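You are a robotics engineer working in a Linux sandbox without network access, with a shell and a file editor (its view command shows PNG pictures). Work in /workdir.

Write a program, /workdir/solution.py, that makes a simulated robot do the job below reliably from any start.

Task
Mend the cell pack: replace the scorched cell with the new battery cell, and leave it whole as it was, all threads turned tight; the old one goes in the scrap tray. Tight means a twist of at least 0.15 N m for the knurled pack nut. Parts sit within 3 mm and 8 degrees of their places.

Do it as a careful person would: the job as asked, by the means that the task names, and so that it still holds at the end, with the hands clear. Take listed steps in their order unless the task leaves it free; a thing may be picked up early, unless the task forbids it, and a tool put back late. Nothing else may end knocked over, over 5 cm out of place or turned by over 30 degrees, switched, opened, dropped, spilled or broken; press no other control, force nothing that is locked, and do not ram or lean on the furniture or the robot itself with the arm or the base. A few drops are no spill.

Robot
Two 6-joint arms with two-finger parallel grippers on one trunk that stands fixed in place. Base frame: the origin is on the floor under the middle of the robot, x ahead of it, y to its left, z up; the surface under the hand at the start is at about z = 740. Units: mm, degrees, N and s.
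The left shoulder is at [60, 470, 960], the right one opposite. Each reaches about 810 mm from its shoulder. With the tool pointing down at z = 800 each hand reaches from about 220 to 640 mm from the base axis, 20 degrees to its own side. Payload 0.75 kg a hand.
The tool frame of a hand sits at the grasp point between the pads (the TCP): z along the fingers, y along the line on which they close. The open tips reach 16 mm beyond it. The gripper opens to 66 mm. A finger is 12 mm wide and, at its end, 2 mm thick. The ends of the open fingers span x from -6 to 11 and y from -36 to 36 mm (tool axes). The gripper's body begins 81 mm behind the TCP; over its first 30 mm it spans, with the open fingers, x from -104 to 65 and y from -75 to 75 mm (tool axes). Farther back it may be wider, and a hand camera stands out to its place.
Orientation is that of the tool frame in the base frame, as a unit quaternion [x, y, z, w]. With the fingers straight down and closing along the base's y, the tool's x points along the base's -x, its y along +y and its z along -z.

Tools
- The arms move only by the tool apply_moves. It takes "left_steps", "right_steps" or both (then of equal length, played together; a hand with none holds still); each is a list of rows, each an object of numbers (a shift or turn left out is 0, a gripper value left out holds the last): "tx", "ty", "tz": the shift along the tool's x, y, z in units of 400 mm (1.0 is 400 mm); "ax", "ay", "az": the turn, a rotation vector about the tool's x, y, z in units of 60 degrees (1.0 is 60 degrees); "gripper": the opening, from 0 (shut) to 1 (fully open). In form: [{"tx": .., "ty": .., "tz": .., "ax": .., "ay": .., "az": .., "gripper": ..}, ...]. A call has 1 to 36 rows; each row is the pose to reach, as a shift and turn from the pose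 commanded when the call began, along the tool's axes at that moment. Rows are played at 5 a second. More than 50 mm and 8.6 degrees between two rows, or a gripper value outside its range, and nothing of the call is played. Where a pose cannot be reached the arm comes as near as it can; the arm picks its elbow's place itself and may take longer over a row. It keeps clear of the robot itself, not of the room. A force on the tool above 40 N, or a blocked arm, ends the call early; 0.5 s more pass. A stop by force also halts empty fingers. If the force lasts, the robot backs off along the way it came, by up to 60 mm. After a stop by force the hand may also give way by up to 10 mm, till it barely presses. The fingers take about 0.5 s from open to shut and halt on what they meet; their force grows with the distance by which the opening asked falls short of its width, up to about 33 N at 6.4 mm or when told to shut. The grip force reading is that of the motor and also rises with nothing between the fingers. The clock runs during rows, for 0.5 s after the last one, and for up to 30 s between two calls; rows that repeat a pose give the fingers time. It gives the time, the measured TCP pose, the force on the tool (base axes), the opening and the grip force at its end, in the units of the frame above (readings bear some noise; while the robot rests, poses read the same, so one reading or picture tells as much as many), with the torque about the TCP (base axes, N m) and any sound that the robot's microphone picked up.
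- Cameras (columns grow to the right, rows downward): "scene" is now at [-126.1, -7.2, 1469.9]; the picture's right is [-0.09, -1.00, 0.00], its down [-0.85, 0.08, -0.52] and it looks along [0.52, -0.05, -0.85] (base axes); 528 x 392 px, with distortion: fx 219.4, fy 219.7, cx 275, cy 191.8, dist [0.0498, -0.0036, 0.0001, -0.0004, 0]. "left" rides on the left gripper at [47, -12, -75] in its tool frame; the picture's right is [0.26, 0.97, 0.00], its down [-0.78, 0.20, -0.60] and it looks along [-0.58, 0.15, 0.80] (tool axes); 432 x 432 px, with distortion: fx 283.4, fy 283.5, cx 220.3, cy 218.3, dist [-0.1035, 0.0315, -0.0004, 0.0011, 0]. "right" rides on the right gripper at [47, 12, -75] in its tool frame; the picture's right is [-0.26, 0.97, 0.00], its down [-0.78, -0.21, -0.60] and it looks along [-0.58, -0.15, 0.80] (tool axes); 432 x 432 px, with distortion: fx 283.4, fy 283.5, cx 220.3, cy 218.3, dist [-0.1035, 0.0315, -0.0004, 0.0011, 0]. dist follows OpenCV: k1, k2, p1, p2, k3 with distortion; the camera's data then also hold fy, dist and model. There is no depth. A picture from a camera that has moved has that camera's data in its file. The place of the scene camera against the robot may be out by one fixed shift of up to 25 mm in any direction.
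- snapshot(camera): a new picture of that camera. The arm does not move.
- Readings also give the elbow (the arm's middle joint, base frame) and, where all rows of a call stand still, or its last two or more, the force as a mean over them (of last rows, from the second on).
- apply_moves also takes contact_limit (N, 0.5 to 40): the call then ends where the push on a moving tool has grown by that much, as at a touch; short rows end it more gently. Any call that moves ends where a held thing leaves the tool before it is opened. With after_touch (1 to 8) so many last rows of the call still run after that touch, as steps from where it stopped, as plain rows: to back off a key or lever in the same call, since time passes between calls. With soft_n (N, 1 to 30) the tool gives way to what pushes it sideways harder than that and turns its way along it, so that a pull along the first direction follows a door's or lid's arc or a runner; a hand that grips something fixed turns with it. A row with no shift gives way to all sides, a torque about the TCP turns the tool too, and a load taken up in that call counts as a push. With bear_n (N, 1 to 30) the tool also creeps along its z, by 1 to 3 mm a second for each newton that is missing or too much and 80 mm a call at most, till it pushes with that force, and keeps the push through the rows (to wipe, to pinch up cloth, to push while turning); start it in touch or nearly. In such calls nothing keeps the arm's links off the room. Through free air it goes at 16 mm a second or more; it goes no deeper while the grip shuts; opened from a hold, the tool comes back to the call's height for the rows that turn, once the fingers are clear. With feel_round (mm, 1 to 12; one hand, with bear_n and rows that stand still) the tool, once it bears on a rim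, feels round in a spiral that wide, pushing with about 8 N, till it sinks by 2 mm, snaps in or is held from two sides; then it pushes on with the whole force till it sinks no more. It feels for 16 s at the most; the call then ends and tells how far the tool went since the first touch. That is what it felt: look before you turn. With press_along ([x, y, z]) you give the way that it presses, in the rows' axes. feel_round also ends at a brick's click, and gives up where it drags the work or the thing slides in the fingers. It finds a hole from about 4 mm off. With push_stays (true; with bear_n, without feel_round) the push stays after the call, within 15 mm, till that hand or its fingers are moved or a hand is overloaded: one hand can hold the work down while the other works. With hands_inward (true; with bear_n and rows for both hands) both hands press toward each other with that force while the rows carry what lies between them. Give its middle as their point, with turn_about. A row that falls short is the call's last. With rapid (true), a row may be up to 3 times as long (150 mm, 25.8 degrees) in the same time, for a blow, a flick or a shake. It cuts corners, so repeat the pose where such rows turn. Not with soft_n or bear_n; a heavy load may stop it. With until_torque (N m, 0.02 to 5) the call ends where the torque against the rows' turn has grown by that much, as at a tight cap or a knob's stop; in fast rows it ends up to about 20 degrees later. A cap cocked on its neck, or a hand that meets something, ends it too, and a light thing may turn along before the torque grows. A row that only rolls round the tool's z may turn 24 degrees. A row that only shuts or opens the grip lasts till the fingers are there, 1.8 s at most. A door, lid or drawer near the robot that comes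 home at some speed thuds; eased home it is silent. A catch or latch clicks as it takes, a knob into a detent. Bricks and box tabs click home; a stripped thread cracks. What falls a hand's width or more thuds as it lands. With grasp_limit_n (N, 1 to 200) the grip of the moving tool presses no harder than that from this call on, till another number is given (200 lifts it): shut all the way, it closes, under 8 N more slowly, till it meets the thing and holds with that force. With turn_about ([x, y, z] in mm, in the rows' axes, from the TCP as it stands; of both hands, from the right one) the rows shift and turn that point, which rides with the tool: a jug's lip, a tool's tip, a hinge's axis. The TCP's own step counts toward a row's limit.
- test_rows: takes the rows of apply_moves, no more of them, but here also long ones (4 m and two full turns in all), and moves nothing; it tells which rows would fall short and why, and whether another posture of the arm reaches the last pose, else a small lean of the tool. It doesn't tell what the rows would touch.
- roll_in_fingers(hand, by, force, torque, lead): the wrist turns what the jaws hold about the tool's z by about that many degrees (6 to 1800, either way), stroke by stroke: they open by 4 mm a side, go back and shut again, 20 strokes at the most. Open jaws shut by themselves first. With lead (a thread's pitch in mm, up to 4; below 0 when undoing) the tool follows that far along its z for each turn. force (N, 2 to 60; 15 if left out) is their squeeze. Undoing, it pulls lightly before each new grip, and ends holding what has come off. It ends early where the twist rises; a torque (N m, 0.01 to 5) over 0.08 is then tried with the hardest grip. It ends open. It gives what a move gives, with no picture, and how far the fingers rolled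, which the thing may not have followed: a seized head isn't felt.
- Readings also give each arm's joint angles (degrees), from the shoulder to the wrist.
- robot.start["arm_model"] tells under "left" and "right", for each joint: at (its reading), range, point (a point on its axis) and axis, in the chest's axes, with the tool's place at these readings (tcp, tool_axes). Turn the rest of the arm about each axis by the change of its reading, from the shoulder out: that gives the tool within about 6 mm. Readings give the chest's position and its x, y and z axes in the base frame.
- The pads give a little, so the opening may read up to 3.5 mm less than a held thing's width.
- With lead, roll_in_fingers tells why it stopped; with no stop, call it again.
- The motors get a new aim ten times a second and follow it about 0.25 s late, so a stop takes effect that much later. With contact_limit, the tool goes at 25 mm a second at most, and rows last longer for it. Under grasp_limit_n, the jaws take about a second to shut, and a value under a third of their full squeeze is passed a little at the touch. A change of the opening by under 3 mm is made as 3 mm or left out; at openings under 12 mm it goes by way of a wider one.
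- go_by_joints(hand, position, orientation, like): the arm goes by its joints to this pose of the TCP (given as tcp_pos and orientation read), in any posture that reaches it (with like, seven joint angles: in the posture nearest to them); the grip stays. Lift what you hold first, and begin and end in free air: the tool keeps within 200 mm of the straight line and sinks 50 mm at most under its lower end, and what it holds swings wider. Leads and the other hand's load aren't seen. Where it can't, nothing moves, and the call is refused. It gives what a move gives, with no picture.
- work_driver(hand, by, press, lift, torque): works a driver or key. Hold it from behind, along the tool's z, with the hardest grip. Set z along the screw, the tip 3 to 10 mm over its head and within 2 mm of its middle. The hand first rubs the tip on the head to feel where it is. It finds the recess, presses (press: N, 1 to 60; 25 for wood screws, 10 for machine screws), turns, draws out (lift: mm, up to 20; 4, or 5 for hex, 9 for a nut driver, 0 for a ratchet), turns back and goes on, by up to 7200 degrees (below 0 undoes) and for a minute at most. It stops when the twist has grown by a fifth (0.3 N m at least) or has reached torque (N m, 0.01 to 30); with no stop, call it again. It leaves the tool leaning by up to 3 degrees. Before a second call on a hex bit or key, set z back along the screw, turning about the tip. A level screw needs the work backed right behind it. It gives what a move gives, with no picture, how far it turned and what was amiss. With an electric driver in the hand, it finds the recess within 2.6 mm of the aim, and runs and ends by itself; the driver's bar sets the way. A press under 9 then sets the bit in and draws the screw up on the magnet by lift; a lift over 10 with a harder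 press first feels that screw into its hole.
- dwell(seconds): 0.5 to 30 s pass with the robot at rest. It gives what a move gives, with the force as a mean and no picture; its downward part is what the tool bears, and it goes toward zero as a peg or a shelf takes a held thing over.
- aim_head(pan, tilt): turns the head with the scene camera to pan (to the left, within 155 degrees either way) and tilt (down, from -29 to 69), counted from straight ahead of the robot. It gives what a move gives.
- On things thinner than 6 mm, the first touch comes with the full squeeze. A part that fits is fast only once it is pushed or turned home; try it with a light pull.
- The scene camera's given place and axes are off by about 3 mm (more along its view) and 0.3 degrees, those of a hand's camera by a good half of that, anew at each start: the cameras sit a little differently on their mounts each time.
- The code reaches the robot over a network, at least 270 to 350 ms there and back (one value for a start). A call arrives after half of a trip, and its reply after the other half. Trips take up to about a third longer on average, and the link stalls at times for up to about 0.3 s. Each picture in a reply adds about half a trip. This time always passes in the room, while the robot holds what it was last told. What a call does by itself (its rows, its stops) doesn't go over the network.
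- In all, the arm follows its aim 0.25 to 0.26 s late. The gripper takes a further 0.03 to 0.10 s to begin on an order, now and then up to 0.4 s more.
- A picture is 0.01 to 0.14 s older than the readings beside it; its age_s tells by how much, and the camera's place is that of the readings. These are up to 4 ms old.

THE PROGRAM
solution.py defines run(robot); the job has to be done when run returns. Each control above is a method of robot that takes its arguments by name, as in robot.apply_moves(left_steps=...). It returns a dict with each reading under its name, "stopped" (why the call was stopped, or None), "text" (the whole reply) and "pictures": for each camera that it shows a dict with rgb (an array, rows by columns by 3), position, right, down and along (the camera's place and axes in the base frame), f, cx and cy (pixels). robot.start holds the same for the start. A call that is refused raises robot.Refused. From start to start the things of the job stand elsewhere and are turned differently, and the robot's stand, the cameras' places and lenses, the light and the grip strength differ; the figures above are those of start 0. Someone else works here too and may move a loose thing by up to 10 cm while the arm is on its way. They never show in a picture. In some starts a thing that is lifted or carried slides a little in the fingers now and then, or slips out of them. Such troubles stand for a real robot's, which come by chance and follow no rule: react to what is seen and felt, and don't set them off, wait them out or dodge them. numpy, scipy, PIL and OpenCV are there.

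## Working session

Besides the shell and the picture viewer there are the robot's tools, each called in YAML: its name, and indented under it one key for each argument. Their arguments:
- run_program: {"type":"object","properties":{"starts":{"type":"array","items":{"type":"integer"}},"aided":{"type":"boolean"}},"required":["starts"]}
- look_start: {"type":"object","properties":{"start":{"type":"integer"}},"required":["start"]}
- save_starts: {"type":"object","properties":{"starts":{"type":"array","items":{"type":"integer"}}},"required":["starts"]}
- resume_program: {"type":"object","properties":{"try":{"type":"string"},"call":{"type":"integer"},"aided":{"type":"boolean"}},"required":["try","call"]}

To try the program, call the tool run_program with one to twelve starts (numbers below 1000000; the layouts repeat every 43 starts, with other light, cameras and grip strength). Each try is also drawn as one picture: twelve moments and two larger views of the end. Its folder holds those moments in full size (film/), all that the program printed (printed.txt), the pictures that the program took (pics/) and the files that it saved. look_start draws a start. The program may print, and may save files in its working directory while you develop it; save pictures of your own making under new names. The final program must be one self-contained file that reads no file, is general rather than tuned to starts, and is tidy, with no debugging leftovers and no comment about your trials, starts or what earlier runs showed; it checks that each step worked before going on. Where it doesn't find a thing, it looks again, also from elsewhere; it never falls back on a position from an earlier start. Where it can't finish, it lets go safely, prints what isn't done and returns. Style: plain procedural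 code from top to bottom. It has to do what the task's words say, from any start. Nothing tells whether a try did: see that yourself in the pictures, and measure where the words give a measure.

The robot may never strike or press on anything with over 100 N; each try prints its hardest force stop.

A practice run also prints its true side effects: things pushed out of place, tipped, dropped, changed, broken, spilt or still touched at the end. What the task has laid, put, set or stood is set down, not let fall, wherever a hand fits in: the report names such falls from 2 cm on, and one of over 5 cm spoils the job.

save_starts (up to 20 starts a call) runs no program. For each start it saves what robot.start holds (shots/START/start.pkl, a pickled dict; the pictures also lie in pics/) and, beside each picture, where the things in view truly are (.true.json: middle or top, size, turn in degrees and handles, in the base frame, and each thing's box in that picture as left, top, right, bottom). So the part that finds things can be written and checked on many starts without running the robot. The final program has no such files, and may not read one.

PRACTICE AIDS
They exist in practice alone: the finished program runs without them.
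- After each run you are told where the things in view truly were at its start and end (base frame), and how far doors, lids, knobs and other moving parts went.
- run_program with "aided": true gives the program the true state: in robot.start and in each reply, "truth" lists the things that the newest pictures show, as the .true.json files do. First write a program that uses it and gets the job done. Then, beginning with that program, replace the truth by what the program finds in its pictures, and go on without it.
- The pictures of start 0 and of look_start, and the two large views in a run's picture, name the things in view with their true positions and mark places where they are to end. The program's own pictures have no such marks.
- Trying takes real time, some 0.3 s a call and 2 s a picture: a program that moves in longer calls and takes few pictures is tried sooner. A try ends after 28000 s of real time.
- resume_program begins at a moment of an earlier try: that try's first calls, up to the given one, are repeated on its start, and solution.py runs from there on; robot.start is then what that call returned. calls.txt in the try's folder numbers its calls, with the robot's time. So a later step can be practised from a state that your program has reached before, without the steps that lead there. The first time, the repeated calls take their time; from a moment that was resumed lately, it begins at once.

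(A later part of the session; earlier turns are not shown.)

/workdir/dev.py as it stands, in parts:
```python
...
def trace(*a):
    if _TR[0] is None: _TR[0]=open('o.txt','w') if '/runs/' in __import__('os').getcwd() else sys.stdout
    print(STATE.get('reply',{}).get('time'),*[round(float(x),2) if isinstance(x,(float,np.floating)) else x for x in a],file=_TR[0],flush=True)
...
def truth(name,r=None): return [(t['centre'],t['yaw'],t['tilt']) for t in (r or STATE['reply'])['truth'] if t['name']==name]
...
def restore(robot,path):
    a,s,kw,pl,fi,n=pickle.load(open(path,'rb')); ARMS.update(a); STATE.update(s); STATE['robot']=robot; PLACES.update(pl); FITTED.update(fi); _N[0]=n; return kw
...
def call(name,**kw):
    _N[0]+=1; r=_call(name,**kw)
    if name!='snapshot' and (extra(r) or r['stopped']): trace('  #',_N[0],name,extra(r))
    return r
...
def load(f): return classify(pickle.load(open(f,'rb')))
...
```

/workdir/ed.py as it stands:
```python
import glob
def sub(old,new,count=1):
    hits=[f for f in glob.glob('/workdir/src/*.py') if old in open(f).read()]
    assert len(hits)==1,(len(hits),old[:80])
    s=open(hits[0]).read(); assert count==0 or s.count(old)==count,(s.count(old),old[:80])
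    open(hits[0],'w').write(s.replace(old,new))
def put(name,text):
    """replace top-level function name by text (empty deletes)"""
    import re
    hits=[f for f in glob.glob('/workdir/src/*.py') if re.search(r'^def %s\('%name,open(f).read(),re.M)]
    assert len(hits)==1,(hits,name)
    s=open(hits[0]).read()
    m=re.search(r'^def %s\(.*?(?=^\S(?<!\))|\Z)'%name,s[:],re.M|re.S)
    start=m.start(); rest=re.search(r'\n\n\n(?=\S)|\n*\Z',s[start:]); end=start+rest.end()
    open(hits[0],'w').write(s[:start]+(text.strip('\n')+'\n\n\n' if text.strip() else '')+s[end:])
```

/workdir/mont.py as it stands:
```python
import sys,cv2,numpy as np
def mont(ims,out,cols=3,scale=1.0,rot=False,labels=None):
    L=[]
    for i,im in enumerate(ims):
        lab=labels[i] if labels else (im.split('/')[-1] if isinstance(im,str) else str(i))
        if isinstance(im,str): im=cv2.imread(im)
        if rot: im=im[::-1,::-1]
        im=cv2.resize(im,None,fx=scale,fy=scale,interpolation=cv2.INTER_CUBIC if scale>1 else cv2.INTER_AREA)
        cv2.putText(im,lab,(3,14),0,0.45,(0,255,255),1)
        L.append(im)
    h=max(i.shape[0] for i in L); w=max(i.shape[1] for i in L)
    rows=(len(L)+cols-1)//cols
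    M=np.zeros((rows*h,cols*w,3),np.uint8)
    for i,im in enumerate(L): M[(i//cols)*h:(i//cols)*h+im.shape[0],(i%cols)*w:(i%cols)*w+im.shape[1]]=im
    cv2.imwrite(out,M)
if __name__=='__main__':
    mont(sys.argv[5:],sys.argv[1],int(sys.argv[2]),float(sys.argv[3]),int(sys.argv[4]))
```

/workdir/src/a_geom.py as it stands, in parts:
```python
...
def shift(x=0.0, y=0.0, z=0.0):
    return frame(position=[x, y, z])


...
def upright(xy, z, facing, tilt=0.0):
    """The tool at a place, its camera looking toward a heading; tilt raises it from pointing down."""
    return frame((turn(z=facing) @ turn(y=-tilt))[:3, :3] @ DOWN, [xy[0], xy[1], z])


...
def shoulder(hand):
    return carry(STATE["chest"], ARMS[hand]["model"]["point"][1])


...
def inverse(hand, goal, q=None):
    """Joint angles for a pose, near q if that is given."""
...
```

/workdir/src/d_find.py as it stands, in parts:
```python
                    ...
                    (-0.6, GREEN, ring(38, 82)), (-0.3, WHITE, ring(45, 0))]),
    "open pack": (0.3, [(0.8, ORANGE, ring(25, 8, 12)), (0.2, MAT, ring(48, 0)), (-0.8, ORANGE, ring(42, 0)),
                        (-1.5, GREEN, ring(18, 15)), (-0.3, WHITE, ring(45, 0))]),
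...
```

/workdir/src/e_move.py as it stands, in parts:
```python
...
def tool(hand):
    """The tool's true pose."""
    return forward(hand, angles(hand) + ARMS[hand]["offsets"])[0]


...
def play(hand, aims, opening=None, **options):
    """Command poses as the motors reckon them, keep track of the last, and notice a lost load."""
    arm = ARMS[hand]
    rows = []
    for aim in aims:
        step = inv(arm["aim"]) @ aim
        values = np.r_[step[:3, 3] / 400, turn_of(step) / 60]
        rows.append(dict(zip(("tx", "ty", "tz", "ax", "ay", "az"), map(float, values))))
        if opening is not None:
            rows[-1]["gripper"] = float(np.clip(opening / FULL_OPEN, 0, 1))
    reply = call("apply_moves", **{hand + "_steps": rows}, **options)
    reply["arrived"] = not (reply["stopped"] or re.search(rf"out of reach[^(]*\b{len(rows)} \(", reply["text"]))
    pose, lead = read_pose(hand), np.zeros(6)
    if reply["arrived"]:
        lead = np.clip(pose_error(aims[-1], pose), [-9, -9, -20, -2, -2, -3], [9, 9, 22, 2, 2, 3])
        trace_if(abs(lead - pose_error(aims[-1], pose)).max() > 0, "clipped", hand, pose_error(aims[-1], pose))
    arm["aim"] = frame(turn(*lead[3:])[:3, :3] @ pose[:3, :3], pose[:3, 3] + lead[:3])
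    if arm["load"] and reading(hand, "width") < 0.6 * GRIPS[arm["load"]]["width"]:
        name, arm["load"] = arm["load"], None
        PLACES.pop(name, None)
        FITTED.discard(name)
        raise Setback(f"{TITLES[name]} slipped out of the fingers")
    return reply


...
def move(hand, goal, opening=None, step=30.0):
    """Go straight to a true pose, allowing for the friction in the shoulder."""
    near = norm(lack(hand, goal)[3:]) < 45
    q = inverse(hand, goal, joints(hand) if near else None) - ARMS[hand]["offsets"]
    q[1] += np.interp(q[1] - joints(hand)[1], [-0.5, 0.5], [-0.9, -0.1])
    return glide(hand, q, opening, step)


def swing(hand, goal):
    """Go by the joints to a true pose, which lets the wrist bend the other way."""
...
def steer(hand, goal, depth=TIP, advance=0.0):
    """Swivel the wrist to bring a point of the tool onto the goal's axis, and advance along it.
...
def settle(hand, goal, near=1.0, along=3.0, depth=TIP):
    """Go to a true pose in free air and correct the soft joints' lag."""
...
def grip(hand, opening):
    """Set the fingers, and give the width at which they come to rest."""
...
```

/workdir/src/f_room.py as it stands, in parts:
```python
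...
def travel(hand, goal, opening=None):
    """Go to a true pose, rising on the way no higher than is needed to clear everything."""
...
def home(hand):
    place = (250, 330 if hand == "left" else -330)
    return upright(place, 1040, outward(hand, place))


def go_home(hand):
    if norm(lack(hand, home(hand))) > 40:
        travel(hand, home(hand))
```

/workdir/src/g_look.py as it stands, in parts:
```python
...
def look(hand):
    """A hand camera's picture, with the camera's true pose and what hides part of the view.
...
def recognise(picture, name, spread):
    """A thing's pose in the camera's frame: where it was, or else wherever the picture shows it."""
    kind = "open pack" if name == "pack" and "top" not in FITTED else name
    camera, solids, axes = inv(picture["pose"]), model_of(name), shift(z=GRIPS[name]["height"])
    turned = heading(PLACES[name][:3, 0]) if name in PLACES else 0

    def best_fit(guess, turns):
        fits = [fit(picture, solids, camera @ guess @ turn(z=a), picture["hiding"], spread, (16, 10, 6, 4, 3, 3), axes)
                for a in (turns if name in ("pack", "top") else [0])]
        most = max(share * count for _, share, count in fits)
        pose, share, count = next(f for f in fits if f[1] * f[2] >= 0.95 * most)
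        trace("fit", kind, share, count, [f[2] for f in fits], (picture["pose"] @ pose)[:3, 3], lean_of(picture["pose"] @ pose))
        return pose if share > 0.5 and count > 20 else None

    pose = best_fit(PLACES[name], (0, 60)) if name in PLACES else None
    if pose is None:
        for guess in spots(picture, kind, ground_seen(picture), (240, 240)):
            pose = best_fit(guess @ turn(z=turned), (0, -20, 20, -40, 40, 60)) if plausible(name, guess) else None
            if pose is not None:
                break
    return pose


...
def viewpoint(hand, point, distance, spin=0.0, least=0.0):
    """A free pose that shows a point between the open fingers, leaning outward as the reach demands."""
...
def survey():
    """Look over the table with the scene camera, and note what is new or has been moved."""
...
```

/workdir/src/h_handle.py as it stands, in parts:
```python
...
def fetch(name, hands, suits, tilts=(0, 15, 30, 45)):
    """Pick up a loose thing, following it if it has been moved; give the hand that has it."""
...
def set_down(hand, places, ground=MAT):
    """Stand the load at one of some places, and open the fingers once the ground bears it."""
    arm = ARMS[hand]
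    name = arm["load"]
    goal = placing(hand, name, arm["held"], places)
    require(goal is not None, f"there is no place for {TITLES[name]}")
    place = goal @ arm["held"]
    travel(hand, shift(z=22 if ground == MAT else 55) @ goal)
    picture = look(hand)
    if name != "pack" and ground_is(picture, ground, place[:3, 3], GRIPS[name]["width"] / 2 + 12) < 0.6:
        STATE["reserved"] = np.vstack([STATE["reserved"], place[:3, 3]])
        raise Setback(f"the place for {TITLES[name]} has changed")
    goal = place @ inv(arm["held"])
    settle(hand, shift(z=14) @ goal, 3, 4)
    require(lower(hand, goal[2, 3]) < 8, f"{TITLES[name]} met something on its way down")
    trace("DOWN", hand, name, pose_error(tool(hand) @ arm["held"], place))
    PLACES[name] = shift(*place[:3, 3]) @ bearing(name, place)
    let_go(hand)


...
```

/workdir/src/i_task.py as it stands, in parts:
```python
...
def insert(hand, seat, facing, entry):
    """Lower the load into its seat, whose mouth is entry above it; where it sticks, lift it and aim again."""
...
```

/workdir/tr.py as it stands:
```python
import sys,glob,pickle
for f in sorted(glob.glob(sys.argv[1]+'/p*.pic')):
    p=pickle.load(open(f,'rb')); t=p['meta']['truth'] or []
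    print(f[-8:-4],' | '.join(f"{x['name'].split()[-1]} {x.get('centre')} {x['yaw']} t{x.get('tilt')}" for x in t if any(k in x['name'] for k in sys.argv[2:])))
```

run_program:
  starts: [3,5,11,18]
  aided: true

```text
start 3: the program ran to its end; ended at 985 s after 676 calls; force stops 0; side effects: none; picture: runs/039_start3/film.png
truly, at the start (base frame, mm): cell pack base middle [327.0, 57.0, 787.0], turned -82.0 degrees; battery cell middle [337.0, 45.0, 780.0], turned -82.0 degrees; battery cell middle [333.0, 71.0, 780.0], turned -82.0 degrees; battery cell middle [218.0, 142.0, 772.0], turned -4.0 degrees; cell pack top middle [327.0, 57.0, 817.0], turned -82.0 degrees; knurled pack nut middle [327.0, 57.0, 834.0], turned -82.0 degrees; scorched cell middle [312.0, 55.0, 780.0], turned -82.0 degrees; scrap top [416.0, -91.0, 744.0], turned -69.0 degrees; scrap tray middle [416.0, -91.0, 757.0], turned -69.0 degrees; leaflet middle [661.0, -60.0, 873.0], turned -75.0 degrees
truly, at the end (base frame, mm): cell pack base middle [329.0, 63.0, 787.0], turned -79.0 degrees; battery cell middle [314.0, 60.0, 780.0], turned 3.0 degrees; cell pack top middle [330.0, 63.0, 817.0], turned -78.0 degrees; knurled pack nut middle [329.0, 63.0, 834.0], turned -41.0 degrees; scorched cell middle [413.0, -71.0, 776.0], turned -103.0 degrees; scrap top [415.0, -92.0, 744.0], turned -69.0 degrees; scrap tray middle [415.0, -92.0, 757.0], turned -69.0 degrees
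the nut bears a twist of 0.27 N m
the pack is mended

start 5: the program ran to its end; ended at 1004 s after 646 calls; force stops 0; side effects: none; picture: runs/039_start5/film.png
truly, at the start (base frame, mm): cell pack base middle [309.0, 252.0, 787.0], turned -72.0 degrees; battery cell middle [332.0, 346.0, 772.0], turned -15.0 degrees; cell pack top middle [309.0, 252.0, 817.0], turned -72.0 degrees; knurled pack nut middle [309.0, 252.0, 834.0], turned -72.0 degrees; scorched cell middle [294.0, 247.0, 780.0], turned -72.0 degrees; scrap top [284.0, 92.0, 744.0], turned -38.0 degrees; scrap tray middle [284.0, 92.0, 757.0], turned -38.0 degrees; leaflet middle [424.0, 515.0, 873.0], turned -36.0 degrees
truly, at the end (base frame, mm): cell pack base middle [337.0, 233.0, 787.0], turned -55.0 degrees; battery cell middle [325.0, 224.0, 780.0], turned 47.0 degrees; cell pack top middle [337.0, 233.0, 817.0], turned -53.0 degrees; knurled pack nut middle [337.0, 233.0, 834.0], turned -53.0 degrees; scorched cell middle [283.0, 93.0, 776.0], turned -79.0 degrees; scrap top [284.0, 92.0, 744.0], turned -38.0 degrees; leaflet middle [424.0, 515.0, 873.0], turned -36.0 degrees; scrap tray middle [284.0, 92.0, 757.0], turned -38.0 degrees
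the nut bears a twist of 0.34 N m
the scorched cell slipped out of the fingers
the pack is mended

start 11: the program ran to its end; ended at 876 s after 614 calls; force stops 0; side effects: none; picture: runs/039_start11/film.png
truly, at the start (base frame, mm): cell pack base middle [264.0, -3.0, 787.0], turned -57.0 degrees; battery cell middle [266.0, 67.0, 772.0], turned -51.0 degrees; cell pack top middle [264.0, -3.0, 817.0], turned -57.0 degrees; knurled pack nut middle [264.0, -3.0, 834.0], turned -57.0 degrees; scorched cell middle [251.0, -11.0, 780.0], turned -57.0 degrees; scrap top [353.0, -183.0, 744.0], turned -109.0 degrees; scrap tray middle [353.0, -183.0, 757.0], turned -109.0 degrees; leaflet middle [656.0, 42.0, 873.0], turned -82.0 degrees
truly, at the end (base frame, mm): cell pack base middle [268.0, -10.0, 787.0], turned -59.0 degrees; battery cell middle [281.0, -18.0, 780.0], turned -62.0 degrees; battery cell middle [267.0, 5.0, 780.0], turned -60.0 degrees; battery cell middle [254.0, -18.0, 780.0], turned -75.0 degrees; cell pack top middle [267.0, -10.0, 817.0], turned -59.0 degrees; knurled pack nut middle [334.0, -43.0, 747.0], turned 31.0 degrees; scorched cell middle [351.0, -178.0, 776.0], turned -57.0 degrees; scrap top [353.0, -183.0, 744.0], turned -109.0 degrees; scrap tray middle [353.0, -183.0, 757.0], turned -109.0 degrees
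the nut is not where it was
no hand can get at the nut
no hand can get at the nut
no hand can get at the nut
no hand can get at the nut
no hand can get at the nut
not done: screw the nut tight; put the scorched cell in the scrap tray; bring the hands clear

start 18: the program ran to its end; ended at 1161 s after 769 calls; force stops 0; side effects: none; picture: runs/039_start18/film.png
truly, at the start (base frame, mm): cell pack base middle [287.0, 95.0, 787.0], turned -82.0 degrees; battery cell middle [433.0, -164.0, 772.0], turned 163.0 degrees; cell pack top middle [287.0, 95.0, 817.0], turned -82.0 degrees; knurled pack nut middle [287.0, 95.0, 834.0], turned -82.0 degrees; scorched cell middle [272.0, 93.0, 780.0], turned -82.0 degrees; scrap top [309.0, -86.0, 744.0], turned 48.0 degrees; scrap tray middle [309.0, -86.0, 757.0], turned 48.0 degrees; leaflet middle [608.0, 35.0, 873.0], turned -85.0 degrees
truly, at the end (base frame, mm): cell pack base middle [289.0, 127.0, 787.0], turned -81.0 degrees; battery cell middle [274.0, 125.0, 780.0], turned -145.0 degrees; cell pack top middle [290.0, 128.0, 817.0], turned -80.0 degrees; knurled pack nut middle [289.0, 128.0, 834.0], turned 88.0 degrees; scorched cell middle [295.0, -71.0, 776.0], turned -104.0 degrees; scrap top [309.0, -86.0, 744.0], turned 48.0 degrees; scrap tray middle [309.0, -86.0, 757.0], turned 48.0 degrees
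the nut bears a twist of 0.29 N m
the pack is mended
```

```bash
cd /workdir; for s in 3 5 11 18; do ./g.sh 039_start$s\$ "SETBACK|PLAN|ARRANGE|SIDE|TAKE|DOWN|INSERT|START|TIGHTEN|#" 120 2>/dev/null || true; done 2>&1 | head -0; cat > g.sh <<'E'
#!/bin/bash
d=/workdir/runs/$1
echo "== $1"
grep -E "${2:-SETBACK|PLAN|ARRANGE|SIDE|TAKE|DOWN|INSERT|START|TIGHTEN|#}" $d/o.txt | grep -v "torque grew" | sed 's/  */ /g' | cut -c1-${3:-110}
E
for s in 3 5 11 18; do ./g.sh 039_start$s; done
```

```text
== 039_start3
60.1 ARRANGE [0. 0. 0. 0. 0. 0.]
60.1 PLAN 34.59 left 97.76 -26.79 103.21 [] 0.7 [-63. -59. -65. -60. -71. -60.]
68.1 SIDE [ 0.74 0.17 -0.28 0. 0. 0.04] [ 42.6 34.8 105. -83.1 -45. 47.9]
308.7 DOWN left nut [ 0.74 0.6 -0.77 0.3 0.06 -0.33]
351.8 TAKE left top 54.3 [ 2.29 -0.49 8.38]
375.7 DOWN left top [ 0.2 -0.9 0.24 -0.13 -0.05 -0.15]
410.3 TAKE left old 16.5 [2.51 0.29 7.88]
433.6 DOWN left old [ 1.42 -2.75 -0.47 -0.16 0.17 -0.22]
460.2 TAKE left new 16.5 [2.41 0.39 8.87]
493.8 INSERT new (0, 0) -1.82 [ 0.71 0.9 -1.82 0.01 -0.02 -0.06]
526.7 TAKE left top 54.3 [2.81 0.29 6.89]
559.6 INSERT top (0, 0) 0.02 [ 0.45 0.36 0.02 0.21 0.1 -0.39]
569.9 PLAN 36.41 left 102.46 -16.37 103.63 [] 0.8 [-71. -61. -73. -63. -78. -63.]
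581.7 SIDE [ 1.04 0.72 -0.25 0. 0. -2.4 ] [ 40.8 37.5 99.8 -89.9 -49.6 51.2]
610.8 TAKE left nut 24.3 [2.09 0.38 8.22]
638.2 START -2.43 [ -2.13 0.55 -2.63 -0.24 -0.58 -119.86] 6.6 -0.06
880.6 TIGHTEN 0 0.07
896.9 TIGHTEN 1 0.27
940.0 TAKE left old 16.5 [ 3.24 -0.03 8.49]
960.9 DOWN left old [ 3.54 -4.37 0.48 -0.7 -0.43 0.05]
== 039_start5
65.1 ARRANGE [ 22.63 -22.63 0. 0. 0. 18. ]
82.4 TAKE left pack 54.5 [ 2.25 -0.02 7.43]
97.1 DOWN left pack [ 5.43 -2.61 0.02 -0.22 -0.77 0.2 ]
108.6 PLAN 13.85 left 426.53 -46.39 113.61 [] 8.08 [ 6. -25. 6. -29. 6. -28.]
119.7 SIDE [ 1.48 -0.67 -0.12 0. 0. -1.59] [ 69.1 46.8 79. 20. -7.4 -18. ]
334.4 DOWN left nut [ 1.09 0.22 -0.75 0.04 0.03 0.08]
382.1 TAKE left top 54.2 [ 1.84 -0.01 7.55]
402.2 DOWN left top [ 2.03 0.8 0.47 0.42 -0.12 -0.28]
437.4 TAKE left old 16.8 [ 2.55 -0.28 7.01]
461.0 DOWN left old [ 0.04 -0.98 -0.05 0.19 -0.08 -0.03]
494.6 TAKE left new 16.5 [2.82 0.39 7.72]
521.3 INSERT new (0, 0) -1.85 [ 0.88 0.83 -1.86 -0.25 -0.11 -0.08]
555.0 TAKE left top 54.2 [ 4.22 -0.65 5.45]
581.2 INSERT top (0, 0) -0.06 [ 0.24 -0.53 -0.06 0.22 0.52 -0.09]
593.0 PLAN 20.05 left 67.3 -45.84 114.16 [] 4.97 [ 2. -24. 2. -28. 2. -27.]
604.2 SIDE [ 1.75 -0.78 -0.22 0. 0. -1.45] [68. 46.8 78.5 9. -6.6 -7.7]
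634.4 TAKE left nut 24.5 [0.07 1.06 8.21]
659.2 START -3.19 [ -1.08 0.1 -3.93 0. -0.37 -159.28] 6.2 0.06
866.4 TIGHTEN 0 0.3
873.1 TIGHTEN 1 0.34
917.0 TAKE left old 16.5 [ 1.86 -1.1 6.71]
924.6 # 592 apply_moves ['stopped in row 3 (left hand): the held thing left the tool; the commanded pose is no
924.6 SETBACK the scorched cell slipped out of the fingers
960.1 TAKE left old 16.5 [ 1.94 -0.5 6.48]
978.0 DOWN left old [ 0.1 -0.86 1.61 0.04 -0.05 0.13]
== 039_start11
56.5 ARRANGE [0. 0. 0. 0. 0. 0.]
56.5 PLAN 18.0 right 239.4 116.96 226.96 ['new'] 40.0 [-86. -73. -89. -75. 86. 77.]
77.5 TAKE right new 16.5 [2.45 0.66 8.69]
96.8 DOWN right new [ 0.88 1.04 -0.42 0.79 -0.28 0.14]
117.9 SIDE [ 0.22 -0.95 0.98 0. 0. 4.57] [ 38.4 34.8 105.1 77. 63.5 -134.5]
394.6 DOWN right nut [-0.08 -0.29 0.2 0.34 0.14 0.14]
438.6 TAKE right top 54.5 [2.82 0.78 8.28]
462.6 DOWN right top [ 0.61 -0.22 1.88 0.34 0.06 -0.21]
494.0 TAKE right old 16.5 [ 2.75 -0.45 8.48]
518.3 DOWN right old [ 3.16 2.93 0.34 1.07 -0.63 0.04]
548.9 TAKE right new 16.2 [1.9 0.37 5.58]
572.8 INSERT new (0, 0) -1.11 [ 1.96 -0.84 -1.12 1.05 0.08 -0.06]
601.2 TAKE right top 54.5 [ 3.45 -0.88 6.48]
629.2 INSERT top (0, 0) 0.4 [ 1.09 -1.7 0.38 0.54 0.59 0.21]
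641.1 PLAN 10.0 right -120.45 116.61 226.61 [] 40.0 [-86. -73. -89. -75. 87. 77.]
652.4 SIDE [ 0.17 -0.86 0.99 0. 0. 2.73] [ 38.5 35.4 104.2 76.8 63.6 -133.8]
670.1 SETBACK the nut is not where it was
694.0 PLAN 12.0 right -117.72 -93.44 6.56 [] 40.0 [-83. -72. -86. -73. 89. 75.]
718.1 SIDE [ 1.3 -2.58 -0.05 0. 0. -0.98] [ 39. 33.8 107. 79.2 61.1 -134.4]
733.6 SETBACK no hand can get at the nut
746.7 PLAN 12.0 right -118.7 -93.7 6.3 [] 40.0 [-84. -72. -87. -74. 88. 76.]
753.5 SIDE [ 0.06 -0.94 0.06 0. 0. -0.13] [ 39. 34.8 105.4 78.6 61.9 -134.2]
765.0 SETBACK no hand can get at the nut
778.3 PLAN 10.0 right -118.82 116.25 226.25 [] 40.0 [-84. -72. -87. -74. 88. 76.]
785.1 SIDE [ 0.13 0.2 0.09 0. 0. -0.14] [ 39. 34.7 105.3 78.7 61.9 -134. ]
798.6 SETBACK no hand can get at the nut
811.5 PLAN 10.0 right -118.97 116.25 226.25 [] 40.0 [-85. -72. -87. -74. 88. 76.]
818.3 SIDE [-0.18 -0.52 0.04 0. 0. 0.46] [ 39. 34.7 105.3 78.4 61.9 -133.8]
830.8 SETBACK no hand can get at the nut
843.7 PLAN 12.0 right -118.51 -93.76 6.24 [] 40.0 [-84. -72. -87. -74. 89. 75.]
850.6 SIDE [-0. -0.54 -0.26 0. 0. -0.2 ] [ 39.1 34.7 105.4 78.8 61.8 -134.1]
862.9 SETBACK no hand can get at the nut
== 039_start18
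63.0 ARRANGE [ 0. 32. 0. 0. 0. 0.]
82.0 TAKE left pack 54.5 [ 1.1 -0.29 7.17]
97.4 DOWN left pack [ 5.15 -5.44 0.19 -1.53 -1.23 -0.01]
110.6 PLAN 30.92 left 98.05 -26.61 103.39 [] 2.54 [-57. -52. -59. -54. -63. -54.]
122.0 SIDE [-1.3 -0.26 -0.42 0. 0. -2. ] [ 53.8 37.4 99.3 -80.9 -41.8 53.5]
390.2 DOWN left nut [ 0.38 -0.66 -0.99 0.06 0.2 -0.04]
436.6 TAKE left top 54.5 [2.68 0.05 7.84]
458.9 DOWN left top [-0.46 -0.28 0.54 0.18 0.45 0.43]
495.0 TAKE left old 16.5 [2.54 0.25 7.36]
520.0 DOWN left old [ 2.54 -1.3 -0.47 0.08 -0.26 -0.36]
555.2 TAKE right new 16.5 [ 3.3 -0.34 8.46]
580.9 DOWN right new [ 6.84 10.08 -0.84 2.48 -2.01 -0.07]
621.2 TAKE left new 16.5 [2.19 0.3 6.42]
648.7 INSERT new (0, 0) 16.03 [ 0.49 2.4 16.03 -0.58 1.1 -0.2 ]
673.5 INSERT new (0, 0) -2.4 [ 2.07 1.68 -2.41 0.2 0.15 0.12]
706.9 TAKE left top 54.5 [2.46 0.05 7.21]
731.6 INSERT top (0, 0) -0.05 [ 1.01 1.06 -0.04 0.05 0.06 -0.29]
744.5 PLAN 32.21 left 99.69 -16.39 103.61 [] 2.9 [-60. -53. -62. -55. -66. -55.]
756.5 SIDE [-1.03 -0.54 -0.63 0. 0. -1.79] [ 52.9 38.3 97.5 -84.2 -43.3 55.2]
789.4 TAKE left nut 24.8 [0.32 0.61 7.39]
819.0 START -3.1 [ -1.15 1.21 -3.53 -1.05 -0.19 -119.97] 9.3 -0.05
1057.3 TIGHTEN 0 0.26
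1069.5 TIGHTEN 1 0.29
1111.6 TAKE left old 16.5 [2.28 0.09 7.85]
1135.3 DOWN left old [ 1.28 -4.66 0.52 -1.04 0.2 0.29]
```

```bash
cd /workdir; cat > w.sh <<'E'
#!/bin/bash
awk -v a=$2 -v b=$3 '$1>=a && $1<=b' /workdir/runs/$1/o.txt | grep -v -E "${4:-CHECKPOINT}" | sed -E 's/(steer.*\]) \[[^],]*\]$/\1/; s/  */ /g' | cut -c1-${5:-150}
E
chmod +x w.sh; ./w.sh 039_start5 916 950 "CHECK|spot" 400; sed -n 588,593p runs/039_start5/calls.txt; python3 tr.py runs/039_start5 scorched | tail -8; ./w.sh 039_start11 640 720 "steer|shove|press|CHECK" 330
```

```text
917.0 TAKE left old 16.5 [ 1.86 -1.1 6.71]
919.9 steer left [-2.83 -0.14 0.31 -0.05 -0.72 -0. ] [4.4, -3.5, -3.5]
921.2 steer left [-2.98 -0.13 2.61 -0.05 -0.72 -0.01] [5.3, -4.6, -2.9]
922.5 steer left [ 0.61 0.17 10.3 -0.07 0.15 0.09] [8.9, -7.7, -3.1]
924.6 # 592 apply_moves ['stopped in row 3 (left hand): the held thing left the tool; the commanded pose is now the measured one']
924.6 SETBACK the scorched cell slipped out of the fingers
929.7 steer left [-2.16 0.18 4.6 -0.02 -0.98 -0.01] [0.8, 0.3, -3.5]
931.0 steer left [-0.12 0.03 9.11 -0. -0.62 -0.02] [1.2, -1.1, -4.3]
932.3 steer left [-0.56 0.1 13.91 0.06 -0.77 -0.03] [1.3, -1.1, -4.5]
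933.6 steer left [ 0.58 0.04 20.62 0.05 -0.77 -0.04] [0.7, -0.6, -4.1]
934.9 steer left [-0.4 0.12 26.81 0.05 -0.77 -0.04] [2.0, -1.3, -4.4]
939.5 pic 602
945.2 pic 605
945.2 fit old 1.0 38 [38] [459.25 123.38 740. ] 0.0
949.2 pic 608
949.2 fit old 0.89 34 [34] [458.99 122.97 740. ] 0.0
588 918.6 s apply_moves
589 919.9 s apply_moves
590 921.2 s apply_moves
591 922.5 s apply_moves
592 924.6 s apply_moves
593 926.8 s apply_moves
0554 cell [460.0, 120.0, 772.0] -72.0 t0
0559 cell [460.0, 120.0, 772.0] -72.0 t0
0579 cell [460.0, 120.0, 772.0] -72.0 t0
0602 cell [460.0, 124.0, 772.0] -81.0 t0
0605 cell [460.0, 124.0, 772.0] -81.0 t0
0608 cell [460.0, 124.0, 772.0] -81.0 t0
0623 cell [285.0, 93.0, 832.0] -80.0 t0
0639 cell [283.0, 93.0, 776.0] -79.0 t0
641.1 pic 453
641.1 fit pack 0.98 299 [299, 277] [260.43 -5.9 740. ] 0.36
641.1 STEP 6 screw the nut tight {'leaflet': (546, 28, 740, -81), 'tray': (345, -179, 740, 71), 'pack': (260, -5, 739, -150), 'nut': (419, -39, 739, 0), 'old': (347, -175, 743, 0)}
641.1 PLAN 10.0 right -120.45 116.61 226.61 [] 40.0 [-86. -73. -89. -75. 87. 77.]
652.4 clipped left [ 4.38 -4.8 17.13 -1.3 -2.24 0.1 ]
652.4 pic 459
652.4 fit pack 0.91 204 [204, 150] [258.64 -5.47 741.02] 1.86
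652.4 SIDE [ 0.17 -0.86 0.99 0. 0. 2.73] [ 38.5 35.4 104.2 76.8 63.6 -133.8]
667.8 pic 470
667.8 fit nut 0.0 0 [0] [419.33 -39.62 740. ] 0.0
667.8 spot nut 583.3 -168.76 0.0 0.78
667.8 spot nut 571.76 -104.63 0.0 0.76
667.8 spot nut 566.24 -57.09 0.0 0.77
670.1 pic 472
670.1 fit nut 0.0 0 [0] [419.33 -39.62 740. ] 0.0
670.1 spot nut 463.3 -132.8 0.0 0.85
670.1 spot nut 584.93 -171.19 0.0 0.81
670.1 spot nut 563.04 -288.88 0.0 0.74
670.1 fit nut 0.0 0 [0] [ 463.3 -132.8 740. ] 0.0
670.1 fit nut 0.0 0 [0] [ 563.04 -288.88 740. ] 0.0
670.1 SETBACK the nut is not where it was
694.0 pic 487
694.0 spot tray 344.5 -180.0 71.25 1.0
694.0 spot pack 262.58 -9.08 0.0 0.83
694.0 PLAN 12.0 right -117.72 -93.44 6.56 [] 40.0 [-83. -72. -86. -73. 89. 75.]
699.3 pic 490
699.3 spot nut 542.59 418.91 0.0 0.85
699.3 spot nut 813.61 525.16 0.0 0.74
699.3 spot nut 813.06 548.83 0.0 0.74
699.3 fit nut 0.0 0 [0] [542.59 418.91 740. ] 0.0
699.3 fit nut 0.21 14 [14] [828.62 525.38 740. ] 0.0
699.3 fit nut 0.21 14 [14] [827.95 547.8 740. ] 0.0
701.8 clipped left [ 0.88 -0.29 15.48 0.21 -2.3 -0.14]
708.0 pic 495
708.0 spot nut 329.06 -47.03 0.0 1.0
708.0 spot nut 421.6 -73.64 0.0 0.85
708.0 spot nut 209.05 33.91 0.0 0.78
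708.0 fit nut 1.0 67 [67] [329.31 -46.93 740. ] 0.0
718.1 clipped left [ 5.48 -4.05 16.7 -1.66 -2.05 0.23]
718.1 pic 501
718.1 fit pack 0.88 197 [197, 146] [259.86 -8. 740.98] 1.93
718.1 SIDE [ 1.3 -2.58 -0.05 0. 0. -0.98] [ 39. 33.8 107. 79.2 61.1 -134.4]
```

```bash
cd /workdir; cat > v.py <<'E'
import sys
exec(open('/workdir/dev.py').read())
run=sys.argv[1]; ims=[load(f'/workdir/runs/{run}/p{int(k):04d}.pic') for k in sys.argv[2:]]
def f(p):
    a=(255*(p['rgb'][:,:,::-1]/255.)**0.7).astype(np.uint8)
    return cv2.resize(a[::-1,::-1],(400,400)) if a.shape[0]==432 else cv2.resize(a[130:310,130:420],(644,400),interpolation=cv2.INTER_CUBIC)
cv2.imwrite('/workdir/pics/a.png',np.hstack([f(p) for p in ims]))
E
python3 v.py 039_start11 470 472 487; python3 tr.py runs/039_start11 nut | awk '$1>440 && $1<500'; sed -n 464,471p runs/039_start11/calls.txt
```

```text
0453 nut [424.0, -42.0, 747.0] 32.0 t0
0459 nut [424.0, -42.0, 747.0] 32.0 t0
0470 nut [421.0, -42.0, 747.0] 32.0 t0
0472 nut [334.0, -43.0, 747.0] 31.0 t0
0487 nut [334.0, -43.0, 747.0] 31.0 t0
0490 nut [334.0, -43.0, 747.0] 31.0 t0
0495 nut [334.0, -43.0, 747.0] 31.0 t0
464 659.1 s apply_moves
465 660.8 s apply_moves
466 661.8 s apply_moves
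467 662.9 s apply_moves
468 665.5 s apply_moves
469 667.8 s apply_moves
470 668.1 s snapshot
471 670.1 s apply_moves
```

View /workdir/pics/a.png

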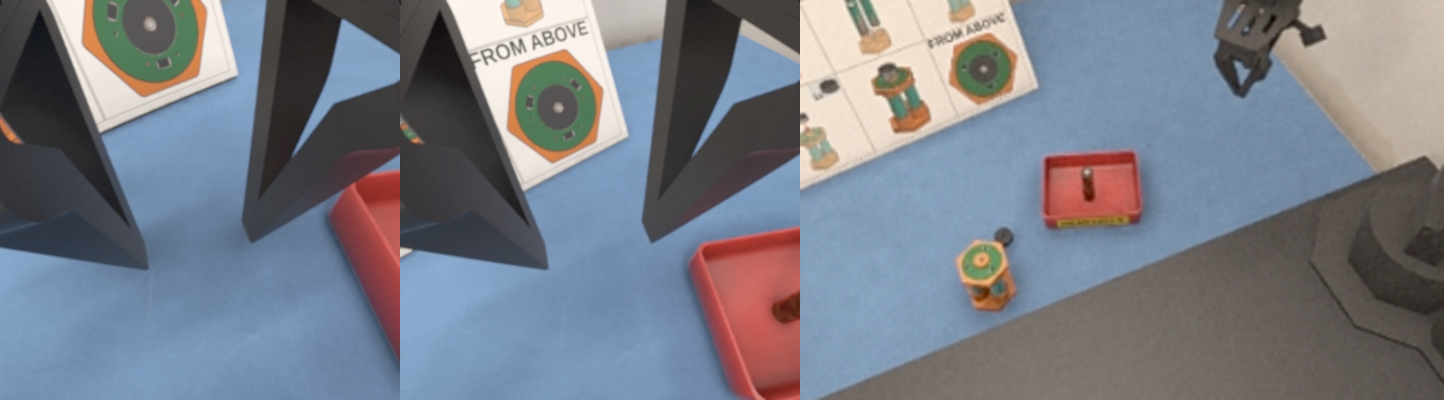

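```bash
cd /workdir; ./w.sh 039_start18 566 596 "CHECK|pic"; ./w.sh 039_start18 88 106 "CHECK|pic";  ./w.sh 039_start18 636 660 "CHECK|pic"; grep -h " regrip " runs/039_*/o.txt | awk '{print $3}' | sort -n | head -5 | xargs; grep -h -E " fit | load " runs/039_*/o.txt | sed 's/open pack/open/' | awk '{k=$2" "$3; if(!(k in m)||$4<m[k])m[k]=$4; if(!(k in c)||$5<c[k])c[k]=$5; n[k]++; s[k]+=$4} END{for(k in m)print k,n[k],m[k],s[k]/n[k],c[k]}'
```

```text
566.9 clipped right [ 3.9 7.67 30.88 2.34 -1.29 0.34]
566.9 shove right [-9.32 2.51 -9.93 -0.67 -0.49 0.28] [6.6, 14.3, -3.9]
568.1 clipped right [ 5.44 8.85 26.16 2.7 -1.58 0.04]
568.1 shove right [-4.09 1.17 -2.1 -0.33 -0.49 0.56] [0.5, 0.8, -4.3]
569.2 steer right [-0.18 -0.39 -1.47 -0.02 0.35 -0.35] [3.2, 8.7, -3.8]
569.2 lower right 12.61 [3.2, 8.7, -3.8]
570.4 lower right 13.96 [0.0, 0.0, -1.7]
571.6 lower right 13.22 [5.0, 8.7, -0.1]
572.9 lower right 13.89 [1.6, 5.0, 1.2]
574.1 lower right 11.19 [0.5, -2.2, 1.7]
575.4 lower right 4.64 [-3.0, -4.7, 0.8]
576.5 lower right 4.13 [-1.6, 0.3, 1.5]
577.6 lower right 0.75 [-1.0, -0.6, 1.8]
578.8 lower right -1.14 [-1.5, -2.0, 3.2]
579.9 lower right -1.24 [-2.8, -5.3, 6.7]
580.9 lower right -1.17 [-1.6, -1.2, 7.1]
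580.9 DOWN right new [ 6.84 10.08 -0.84 2.48 -2.01 -0.07]
585.5 steer right [-4.54 3.98 -1.81 -0.28 0.42 -0.17] [6.3, 13.0, -5.1]
586.7 steer right [-0.97 1.43 4.38 0.1 1.35 -0.01] [6.6, 14.1, -4.7]
588.0 steer right [ 0.22 0.73 10.93 0.46 1.81 -0.12] [7.3, 12.9, -5.0]
589.2 steer right [ 0.73 -0.6 17.22 0.75 1.87 0.05] [5.4, 12.9, -3.4]
590.4 steer right [-1.1 -1.04 22.73 0.77 1.62 0.02] [6.3, 12.2, -4.3]
591.7 steer right [ 0.82 0.28 28.78 0.75 1.73 0.03] [6.7, 12.3, -3.6]
592.7 fit new 0.9 121 [121] [445.18 69.54 740.11] 0.01
88.5 load pack 0.9 180 [ 0.47 -0.24 85.23] [0.24 0.26]
90.2 shove left [ 0.87 -0.03 2.87 -0.12 0.42 -0.23] [3.7, -6.8, -3.2]
90.2 lower left 16.87 [3.7, -6.8, -3.2]
91.6 lower left 15.27 [1.7, -2.4, 0.0]
92.9 lower left 9.0 [0.5, -1.2, 0.3]
94.1 lower left 4.1 [0.3, -1.3, 0.1]
95.2 lower left 0.8 [0.8, -1.0, 0.5]
96.3 lower left 0.62 [0.8, -0.6, 5.4]
97.4 lower left 0.16 [-0.4, 1.6, 10.3]
97.4 DOWN left pack [ 5.15 -5.44 0.19 -1.53 -1.23 -0.01]
102.9 steer left [-3.2 -2.1 0.39 0.45 -0.77 0. ] [1.5, -2.5, -4.2]
104.3 steer left [-2.79 -2.16 4.39 0.47 -0.66 0.37] [1.2, -0.5, -4.2]
105.5 steer left [-0.87 -0.62 10.83 0.01 0.01 0.15] [0.6, -0.5, -4.8]
637.4 load new 0.57 75 [-0.75 0.54 62.95] [1.46 0.04]
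637.4 fit open pack 0.87 73 [73, 58] [292.74 121.83 740.27] 0.0
639.4 steer left [ 3.04 0.2 0.4 -0.29 1.7 -0.19] [0.8, 0.2, 1.1]
640.6 steer left [ 0.57 0.13 -0.5 -0.34 1.13 -0.29] [-0.1, -0.2, 1.1]
641.8 steer left [-0.13 -0.26 8.06 -0.22 1.03 -0.18] [0.6, -1.1, 1.9]
643.0 steer left [-0.06 -0.78 3.85 -0.11 1.03 -0.18] [0.6, -0.3, 0.7]
644.1 steer left [ 0.04 -0.46 1.65 -0.11 1.03 -0.19] [0.4, 0.2, 1.7]
645.1 steer left [-0.06 -0.93 -1.48 0.13 0.94 -0.19] [-1.9, 1.8, 0.9]
646.2 steer left [-0.15 -0.94 -1.68 0.13 0.93 -0.19] [-0.3, 0.0, 1.7]
647.3 steer left [-0.01 0.36 -1.95 -0.21 0.91 -0.19] [0.3, -1.3, 2.1]
647.3 lower left 18.57 [0.3, -1.3, 2.1]
648.7 lower left 16.03 [1.3, 1.1, 11.6]
648.7 INSERT new (0, 0) 16.03 [ 0.49 2.4 16.03 -0.58 1.1 -0.2 ]
651.7 steer left [-1.79 -3.03 0.02 0.62 -0.51 0.01] [1.8, -2.6, -4.3]
652.9 steer left [-2.03 -3.54 4.52 0.63 -0.51 0.02] [-0.1, 0.3, -5.8]
654.1 steer left [-0.83 -0.14 10.09 -0.09 -0.22 0.02] [-0.4, -0.2, -4.5]
656.3 load new 0.61 81 [ 0.97 0.48 63.49] [-0.32 0.07]
656.3 fit open pack 0.78 67 [67, 57] [292.59 121.58 740.26] 0.0
658.1 shove left [ 0.57 0.09 2.16 0.26 -0.26 0.17] [-2.0, 2.6, 0.9]
659.5 steer left [ 2.3 3.6 11.54 -0.34 0.03 0.16] [-0.3, 1.0, 2.5]
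0.7 0.71 0.72 0.72 0.72
fit nut 15 0.0 0.488 0
fit new 9 0.7 0.907778 96
load nut 11 0.65 0.918182 26
load new 12 0.43 0.64 59
fit open 37 0.25 0.794865 37
fit pack 68 0.19 0.924265 47
fit old 12 0.74 0.854167 27
load pack 2 0.9 0.91 180
load old 12 0.24 0.53 6
fit top 8 0.91 0.95375 249
load top 12 0.87 0.9325 241
```

```bash
cd /workdir; ./w.sh 039_start18 555 566 "CHECK|pic"; cat > lead.py <<'E'
exec(open('dev.py').read())
STATE['chest']=shift(0,0,960)
for run in sys.argv[1:]:
  D={'left':[],'right':[]}
  for f in sorted(glob.glob(f'runs/{run}/p*.pic')):
    p=pickle.load(open(f,'rb'))
    if 'q' not in p: continue
    ARMS.update(p['meta']['arms'])
    h=[h for h in HANDS if ARMS[h]['seen'] is not None][0]
    if p['q'][4]<20: continue
    qa=inverse(h,ARMS[h]['aim'],p['q']); s=ARMS[h]['seen']
    D[h].append(np.r_[int(f[-8:-4]),norm(s[:2,3]-shoulder(h)[:2]),(qa-p['q'])[:5],ARMS[h]['aim'][2,3]-s[2,3]])
  for h in HANDS:
    d=np.array(D[h]); print(run,h,len(d),'mean',d[:,2:].mean(0),'sd',d[:,2:].std(0))
    if run.endswith('18') and h=='right': print(d)
E
python3 lead.py 039_start3 039_start5 039_start11 039_start18 033_start25
```

```text
555.2 TAKE right new 16.5 [ 3.3 -0.34 8.46]
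558.1 steer right [-1.72 1.19 6.83 -0.31 -0.07 -0.28] [5.6, 5.2, -4.9]
564.0 load new 0.69 81 [30.99 -1.02 58.03] [-30.98 0.34]
565.7 shove right [-6.86 1.08 -7.34 -0.4 -0.72 0.21] [3.4, 6.4, 0.2]
039_start3 left 68 mean [ 0.03 -0.19  0.26  0.06 -0.29  0.71] sd [0.11 0.56 0.33 0.15 0.23 4.74]
039_start3 right 5 mean [ 0.02 -0.64  1.72  0.53 -1.22 -2.23] sd [0.06 0.62 0.84 0.43 0.53 2.8 ]
039_start5 left 64 mean [ 0.08 -0.41  0.16  0.51 -0.07  2.14] sd [0.15 0.57 0.27 0.21 0.21 4.76]
039_start5 right 5 mean [ 0.1  -0.86  0.63  0.28 -0.37  7.02] sd [ 0.13  1.02  0.59  0.24  0.44 12.24]
039_start11 left 12 mean [ 0.03 -1.04 -0.36  0.01 -0.03  9.26] sd [0.19 1.   0.55 0.27 0.12 9.78]
039_start11 right 50 mean [ 0.09  0.12 -0.77  0.3   0.65  2.77] sd [0.12 0.66 0.42 0.24 0.38 6.12]
039_start18 left 72 mean [ 0.01 -0.24  0.32  0.23 -0.18  0.41] sd [0.14 0.56 0.37 0.19 0.27 4.8 ]
039_start18 right 8 mean [ 0.05 -0.18 -0.45 -0.03 -0.02  4.5 ] sd [0.13 0.93 0.51 0.51 0.38 7.99]
[[ 21.   573.86  -0.06   1.21  -1.33   0.41   0.66  -4.72]
 [ 24.   598.1    0.02   0.76  -0.19   0.45  -0.23  -6.76]
 [ 27.   598.14  -0.17  -1.38   0.21   0.51  -0.46  13.39]
 [ 33.   591.7    0.17   0.51  -0.69   0.25   0.27  -1.55]
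 [357.   467.15   0.1   -0.07   0.    -0.51  -0.29   1.13]
 [359.   455.05   0.04  -1.57   0.03  -0.98  -0.36  13.23]
 [376.   654.6    0.05  -0.27  -0.66   0.05  -0.13   7.41]
 [400.   635.66   0.27  -0.66  -0.97  -0.43   0.36  13.84]]
033_start25 left 52 mean [ 0.06 -0.54  0.66 -0.11 -0.39  1.58] sd [0.11 0.72 0.4  0.36 0.28 6.52]
033_start25 right 5 mean [ 0.13  0.02  0.65  0.28 -0.63 -3.43] sd [0.07 0.27 0.26 0.07 0.16 2.34]
```

```bash
cd /workdir; grep -E -B2 -A3 " fit (open )?pack 0\.[0-5]" runs/039_*/o.txt | sed 's/runs.039_//; s/.o.txt//; s/  */ /g' | cut -c1-130
```

```text
start18-471.5 STEP 3 take the scorched cell out {'leaflet': (508, 29, 740, -85), 'tray': (307, -86, 740, 46), 'new': (435, -162, 7
start18-475.2 pic 312
start18:475.2 fit open pack 0.44 81 [81, 72] [293.52 120.86 740.1 ] 0.01
start18-475.2 spot open pack 292.79 122.79 0.0 0.58
start18-475.2 spot open pack 563.91 14.6 0.0 0.54
start18-475.2 spot open pack 306.81 136.29 0.0 0.5
start18:475.2 fit open pack 0.5 99 [80, 99, 81, 69, 74, 72] [294.15 121.62 740.04] 0.02
start18:475.2 fit open pack 0.25 52 [52, 51, 16, 18, 14, 19] [314.78 131.55 740.01] 0.0
start18-479.1 pic 314
start18:479.1 fit open pack 0.58 121 [121, 62] [293.72 122.23 740.13] 0.01
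start18-479.1 plus [1. 0. 1.]
start18-484.0 pic 317
start18-484.0 fit open pack 0.93 175 [175, 74] [294.17 121.39 740.2 ] 0.01
--
start3-35.6 pic 21
start3-35.6 mount right [-0.86 0.91 0.17] 1.0
start3:35.6 fit pack 0.19 47 [47, 45] [338.26 56.84 743.4 ] 4.06
start3-35.6 spot pack 327.36 55.18 0.0 0.71
start3-35.6 fit pack 0.98 247 [247, 244, 246, 225, 226, 225] [323.69 51.02 740.67] 1.46
start3-35.6 calibrate right [ 0.01 0.07 0.02 -1.15 -0.99 -0.04 0. 0. 0. 10.38 2.1 -0.11] 0.01
--
start3-387.3 STEP 3 take the scorched cell out {'leaflet': (564, -74, 740, -74), 'tray': (416, -86, 740, 110), 'pack': (333, 59, 7
start3-393.4 pic 262
start3:393.4 fit open pack 0.5 89 [89, 53] [333.04 60.28 740.17] 0.01
start3-393.4 spot open pack 331.32 61.77 0.0 0.64
start3-393.4 spot open pack 310.95 67.32 0.0 0.48
start3-393.4 spot open pack 349.09 74.95 0.0 0.51
start3:393.4 fit open pack 0.52 103 [90, 103, 90, 53, 54, 53] [333.1 60.39 739.99] 0.02
start3-393.4 plus [1. 0. 0.9]
start3-398.9 pic 265
start3-398.9 fit open pack 0.94 175 [175, 70] [333.4 60.36 739.99] 0.01
--
start5-415.1 STEP 3 take the scorched cell out {'leaflet': (382, 423, 740, -36), 'tray': (281, 92, 740, 140), 'new': (330, 345, 74
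start5-418.9 pic 267
start5:418.9 fit open pack 0.58 114 [114, 63] [342.65 226.88 740.21] 0.01
start5-418.9 plus [1. 0. 0.85]
start5-423.7 pic 270
start5-423.7 fit open pack 0.93 176 [176, 69] [342.3 227.07 740.32] 0.0
```

```bash
cd /workdir; cat > x.py <<'E'
from ed import *
sub("[-9, -9, -20, -2, -2, -3], [9, 9, 22, 2, 2, 3]","[-12, -12, -22, -3, -3, -3], [12, 12, 32, 3, 3, 3]")
sub("(0, -20, 20, -40, 40, 60))","sorted(range(-160, 181, 20), key=abs))")
sub("settle(hand, shift(z=14) @ goal, 3, 4)","settle(hand, shift(z=18) @ goal, 5, 8)")
E
python3 x.py; grep -E "CHECKPOINT|STEP 4" runs/039_start3/o.txt; cat > solution.py <<'E'
import sys; sys.path.insert(0,'/workdir'); exec(open('/workdir/dev.py').read())
TN={'nut':'knurled pack nut','old':'scorched cell','new':'battery cell','top':'cell pack top'}
def run(robot):
    restore(robot,'/workdir/runs/039_start3/s4.pkl')
    for name,xy,up,tilt,face in (('nut',(440,250),30,-38,-30),('old',(420,150),25,30,-80),('new',(330,260),25,30,-10),('top',(480,60),100,0,-40)):
        hand=fetch(name,['left'],lambda *_:True)
        travel(hand,upright(xy,TABLE_Z+GRIPS[name]['height']+8+up,face,tilt))
        look(hand)
        if name=='nut':
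            move(hand,upright((420,60),860,-90,80))
            p=(tool(hand)@ARMS[hand]['held'])[:3,3]
            swing('right',upright(p[:2]+[0,-70],p[2]+0,90,70)); look('right'); swing('right',home('right'))
            move(hand,upright((420,60),830,-90,80))
        grip(hand,50); call('dwell',seconds=2)
        move(hand,shift(z=40)@tool(hand))
        if name=='nut': swing(hand,home(hand))
        go_home(hand); survey()
        t=sorted(truth(TN[name]),key=lambda t:t[0][2]); trace('T',name,t)
        for spin in (0,80,-80):
            v=viewpoint(hand,np.array(t[0][0]),110,spin)
            if v is not None: travel(hand,v,66); look(hand)
E
```

```text
0.0 CHECKPOINT s0 0
60.1 CHECKPOINT s1 35
338.1 CHECKPOINT s2 222
387.3 CHECKPOINT s3 259
442.8 CHECKPOINT s4 300
442.8 STEP 4 put the new cell in {'leaflet': (564, -74, 740, -74), 'tray': (416, -86, 740, 110), 'pack': (333, 60, 739, -168), 'new': (224, 141, 740, 0), 'nut': (340, 161, 739, 0), 'top': (420, 139, 739, -80), 'old': (282, 217, 739, 0)}
507.0 CHECKPOINT s5 353
569.9 CHECKPOINT s6 400
924.5 CHECKPOINT s7 631
972.5 CHECKPOINT s8 669
```

```bash
cd /workdir; ls -d runs/* | tail -2; grep -c "12, 12, 32" src/e_move.py; cat > solution.py <<'E'
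import sys; sys.path.insert(0,'/workdir'); exec(open('/workdir/dev.py').read())
TN={'nut':'knurled pack nut','old':'scorched cell','new':'battery cell','top':'cell pack top'}
def run(robot):
    restore(robot,'/workdir/runs/039_start3/s4.pkl')
    for name,xy,up,tilt,face in (('nut',(470,300),50,75,-30),('old',(380,260),25,30,-60),('new',(290,200),25,30,-10),('top',(470,70),100,0,-40)):
      try:
        hand=fetch(name,['left'],lambda *_:True)
        goal=upright(xy,TABLE_Z+GRIPS[name]['height']+8+up,face,tilt)
        if name=='nut':
            move(hand,shift(z=80)@tool(hand)); goal=upright((520,190),goal[2,3],-40,62)
            travel(hand,shift(z=20)@goal)
        travel(hand,goal)
        look(hand)
        grip(hand,66); call('dwell',seconds=2)
        move(hand,shift(z=40)@tool(hand))
        go_home(hand); survey()
        t=sorted(truth(TN[name]),key=lambda t:t[0][2]); trace('T',name,t)
        for spin in (0,80,-80):
            v=viewpoint(hand,np.array(t[0][0]),110,spin)
            if v is not None: travel(hand,v,66); look(hand)
      except Setback as e: trace('SETBACK',e); grip('left',66); go_home('left')
E
```

```text
runs/039_start3
runs/039_start5
1
```

resume_program:
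  try: "039_start3"
  call: 300
  aided: true

```text
start 3: the program ran to its end; ended at 626 s after 120 calls; force stops 0; side effects: scorched cell was let fall 5 cm into its place; picture: runs/040_start3/film.png
truly, at the start (base frame, mm): cell pack base middle [327.0, 57.0, 787.0], turned -82.0 degrees; battery cell middle [337.0, 45.0, 780.0], turned -82.0 degrees; battery cell middle [333.0, 71.0, 780.0], turned -82.0 degrees; battery cell middle [218.0, 142.0, 772.0], turned -4.0 degrees; cell pack top middle [327.0, 57.0, 817.0], turned -82.0 degrees; knurled pack nut middle [327.0, 57.0, 834.0], turned -82.0 degrees; scorched cell middle [312.0, 55.0, 780.0], turned -82.0 degrees; scrap top [416.0, -91.0, 744.0], turned -69.0 degrees; scrap tray middle [416.0, -91.0, 757.0], turned -69.0 degrees; leaflet middle [661.0, -60.0, 873.0], turned -75.0 degrees
truly, at the end (base frame, mm): cell pack base middle [331.0, 59.0, 787.0], turned -79.0 degrees; battery cell middle [341.0, 47.0, 780.0], turned -81.0 degrees; battery cell middle [336.0, 74.0, 780.0], turned -79.0 degrees; battery cell middle [270.0, 204.0, 749.0], turned -99.0 degrees; cell pack top middle [457.0, 67.0, 750.0], turned -104.0 degrees; knurled pack nut middle [507.0, 150.0, 747.0], turned 13.0 degrees; scorched cell middle [367.0, 273.0, 749.0], turned -154.0 degrees; scrap top [416.0, -91.0, 744.0], turned -69.0 degrees; scrap tray middle [416.0, -91.0, 757.0], turned -69.0 degrees; leaflet middle [661.0, -60.0, 873.0], turned -75.0 degrees
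```

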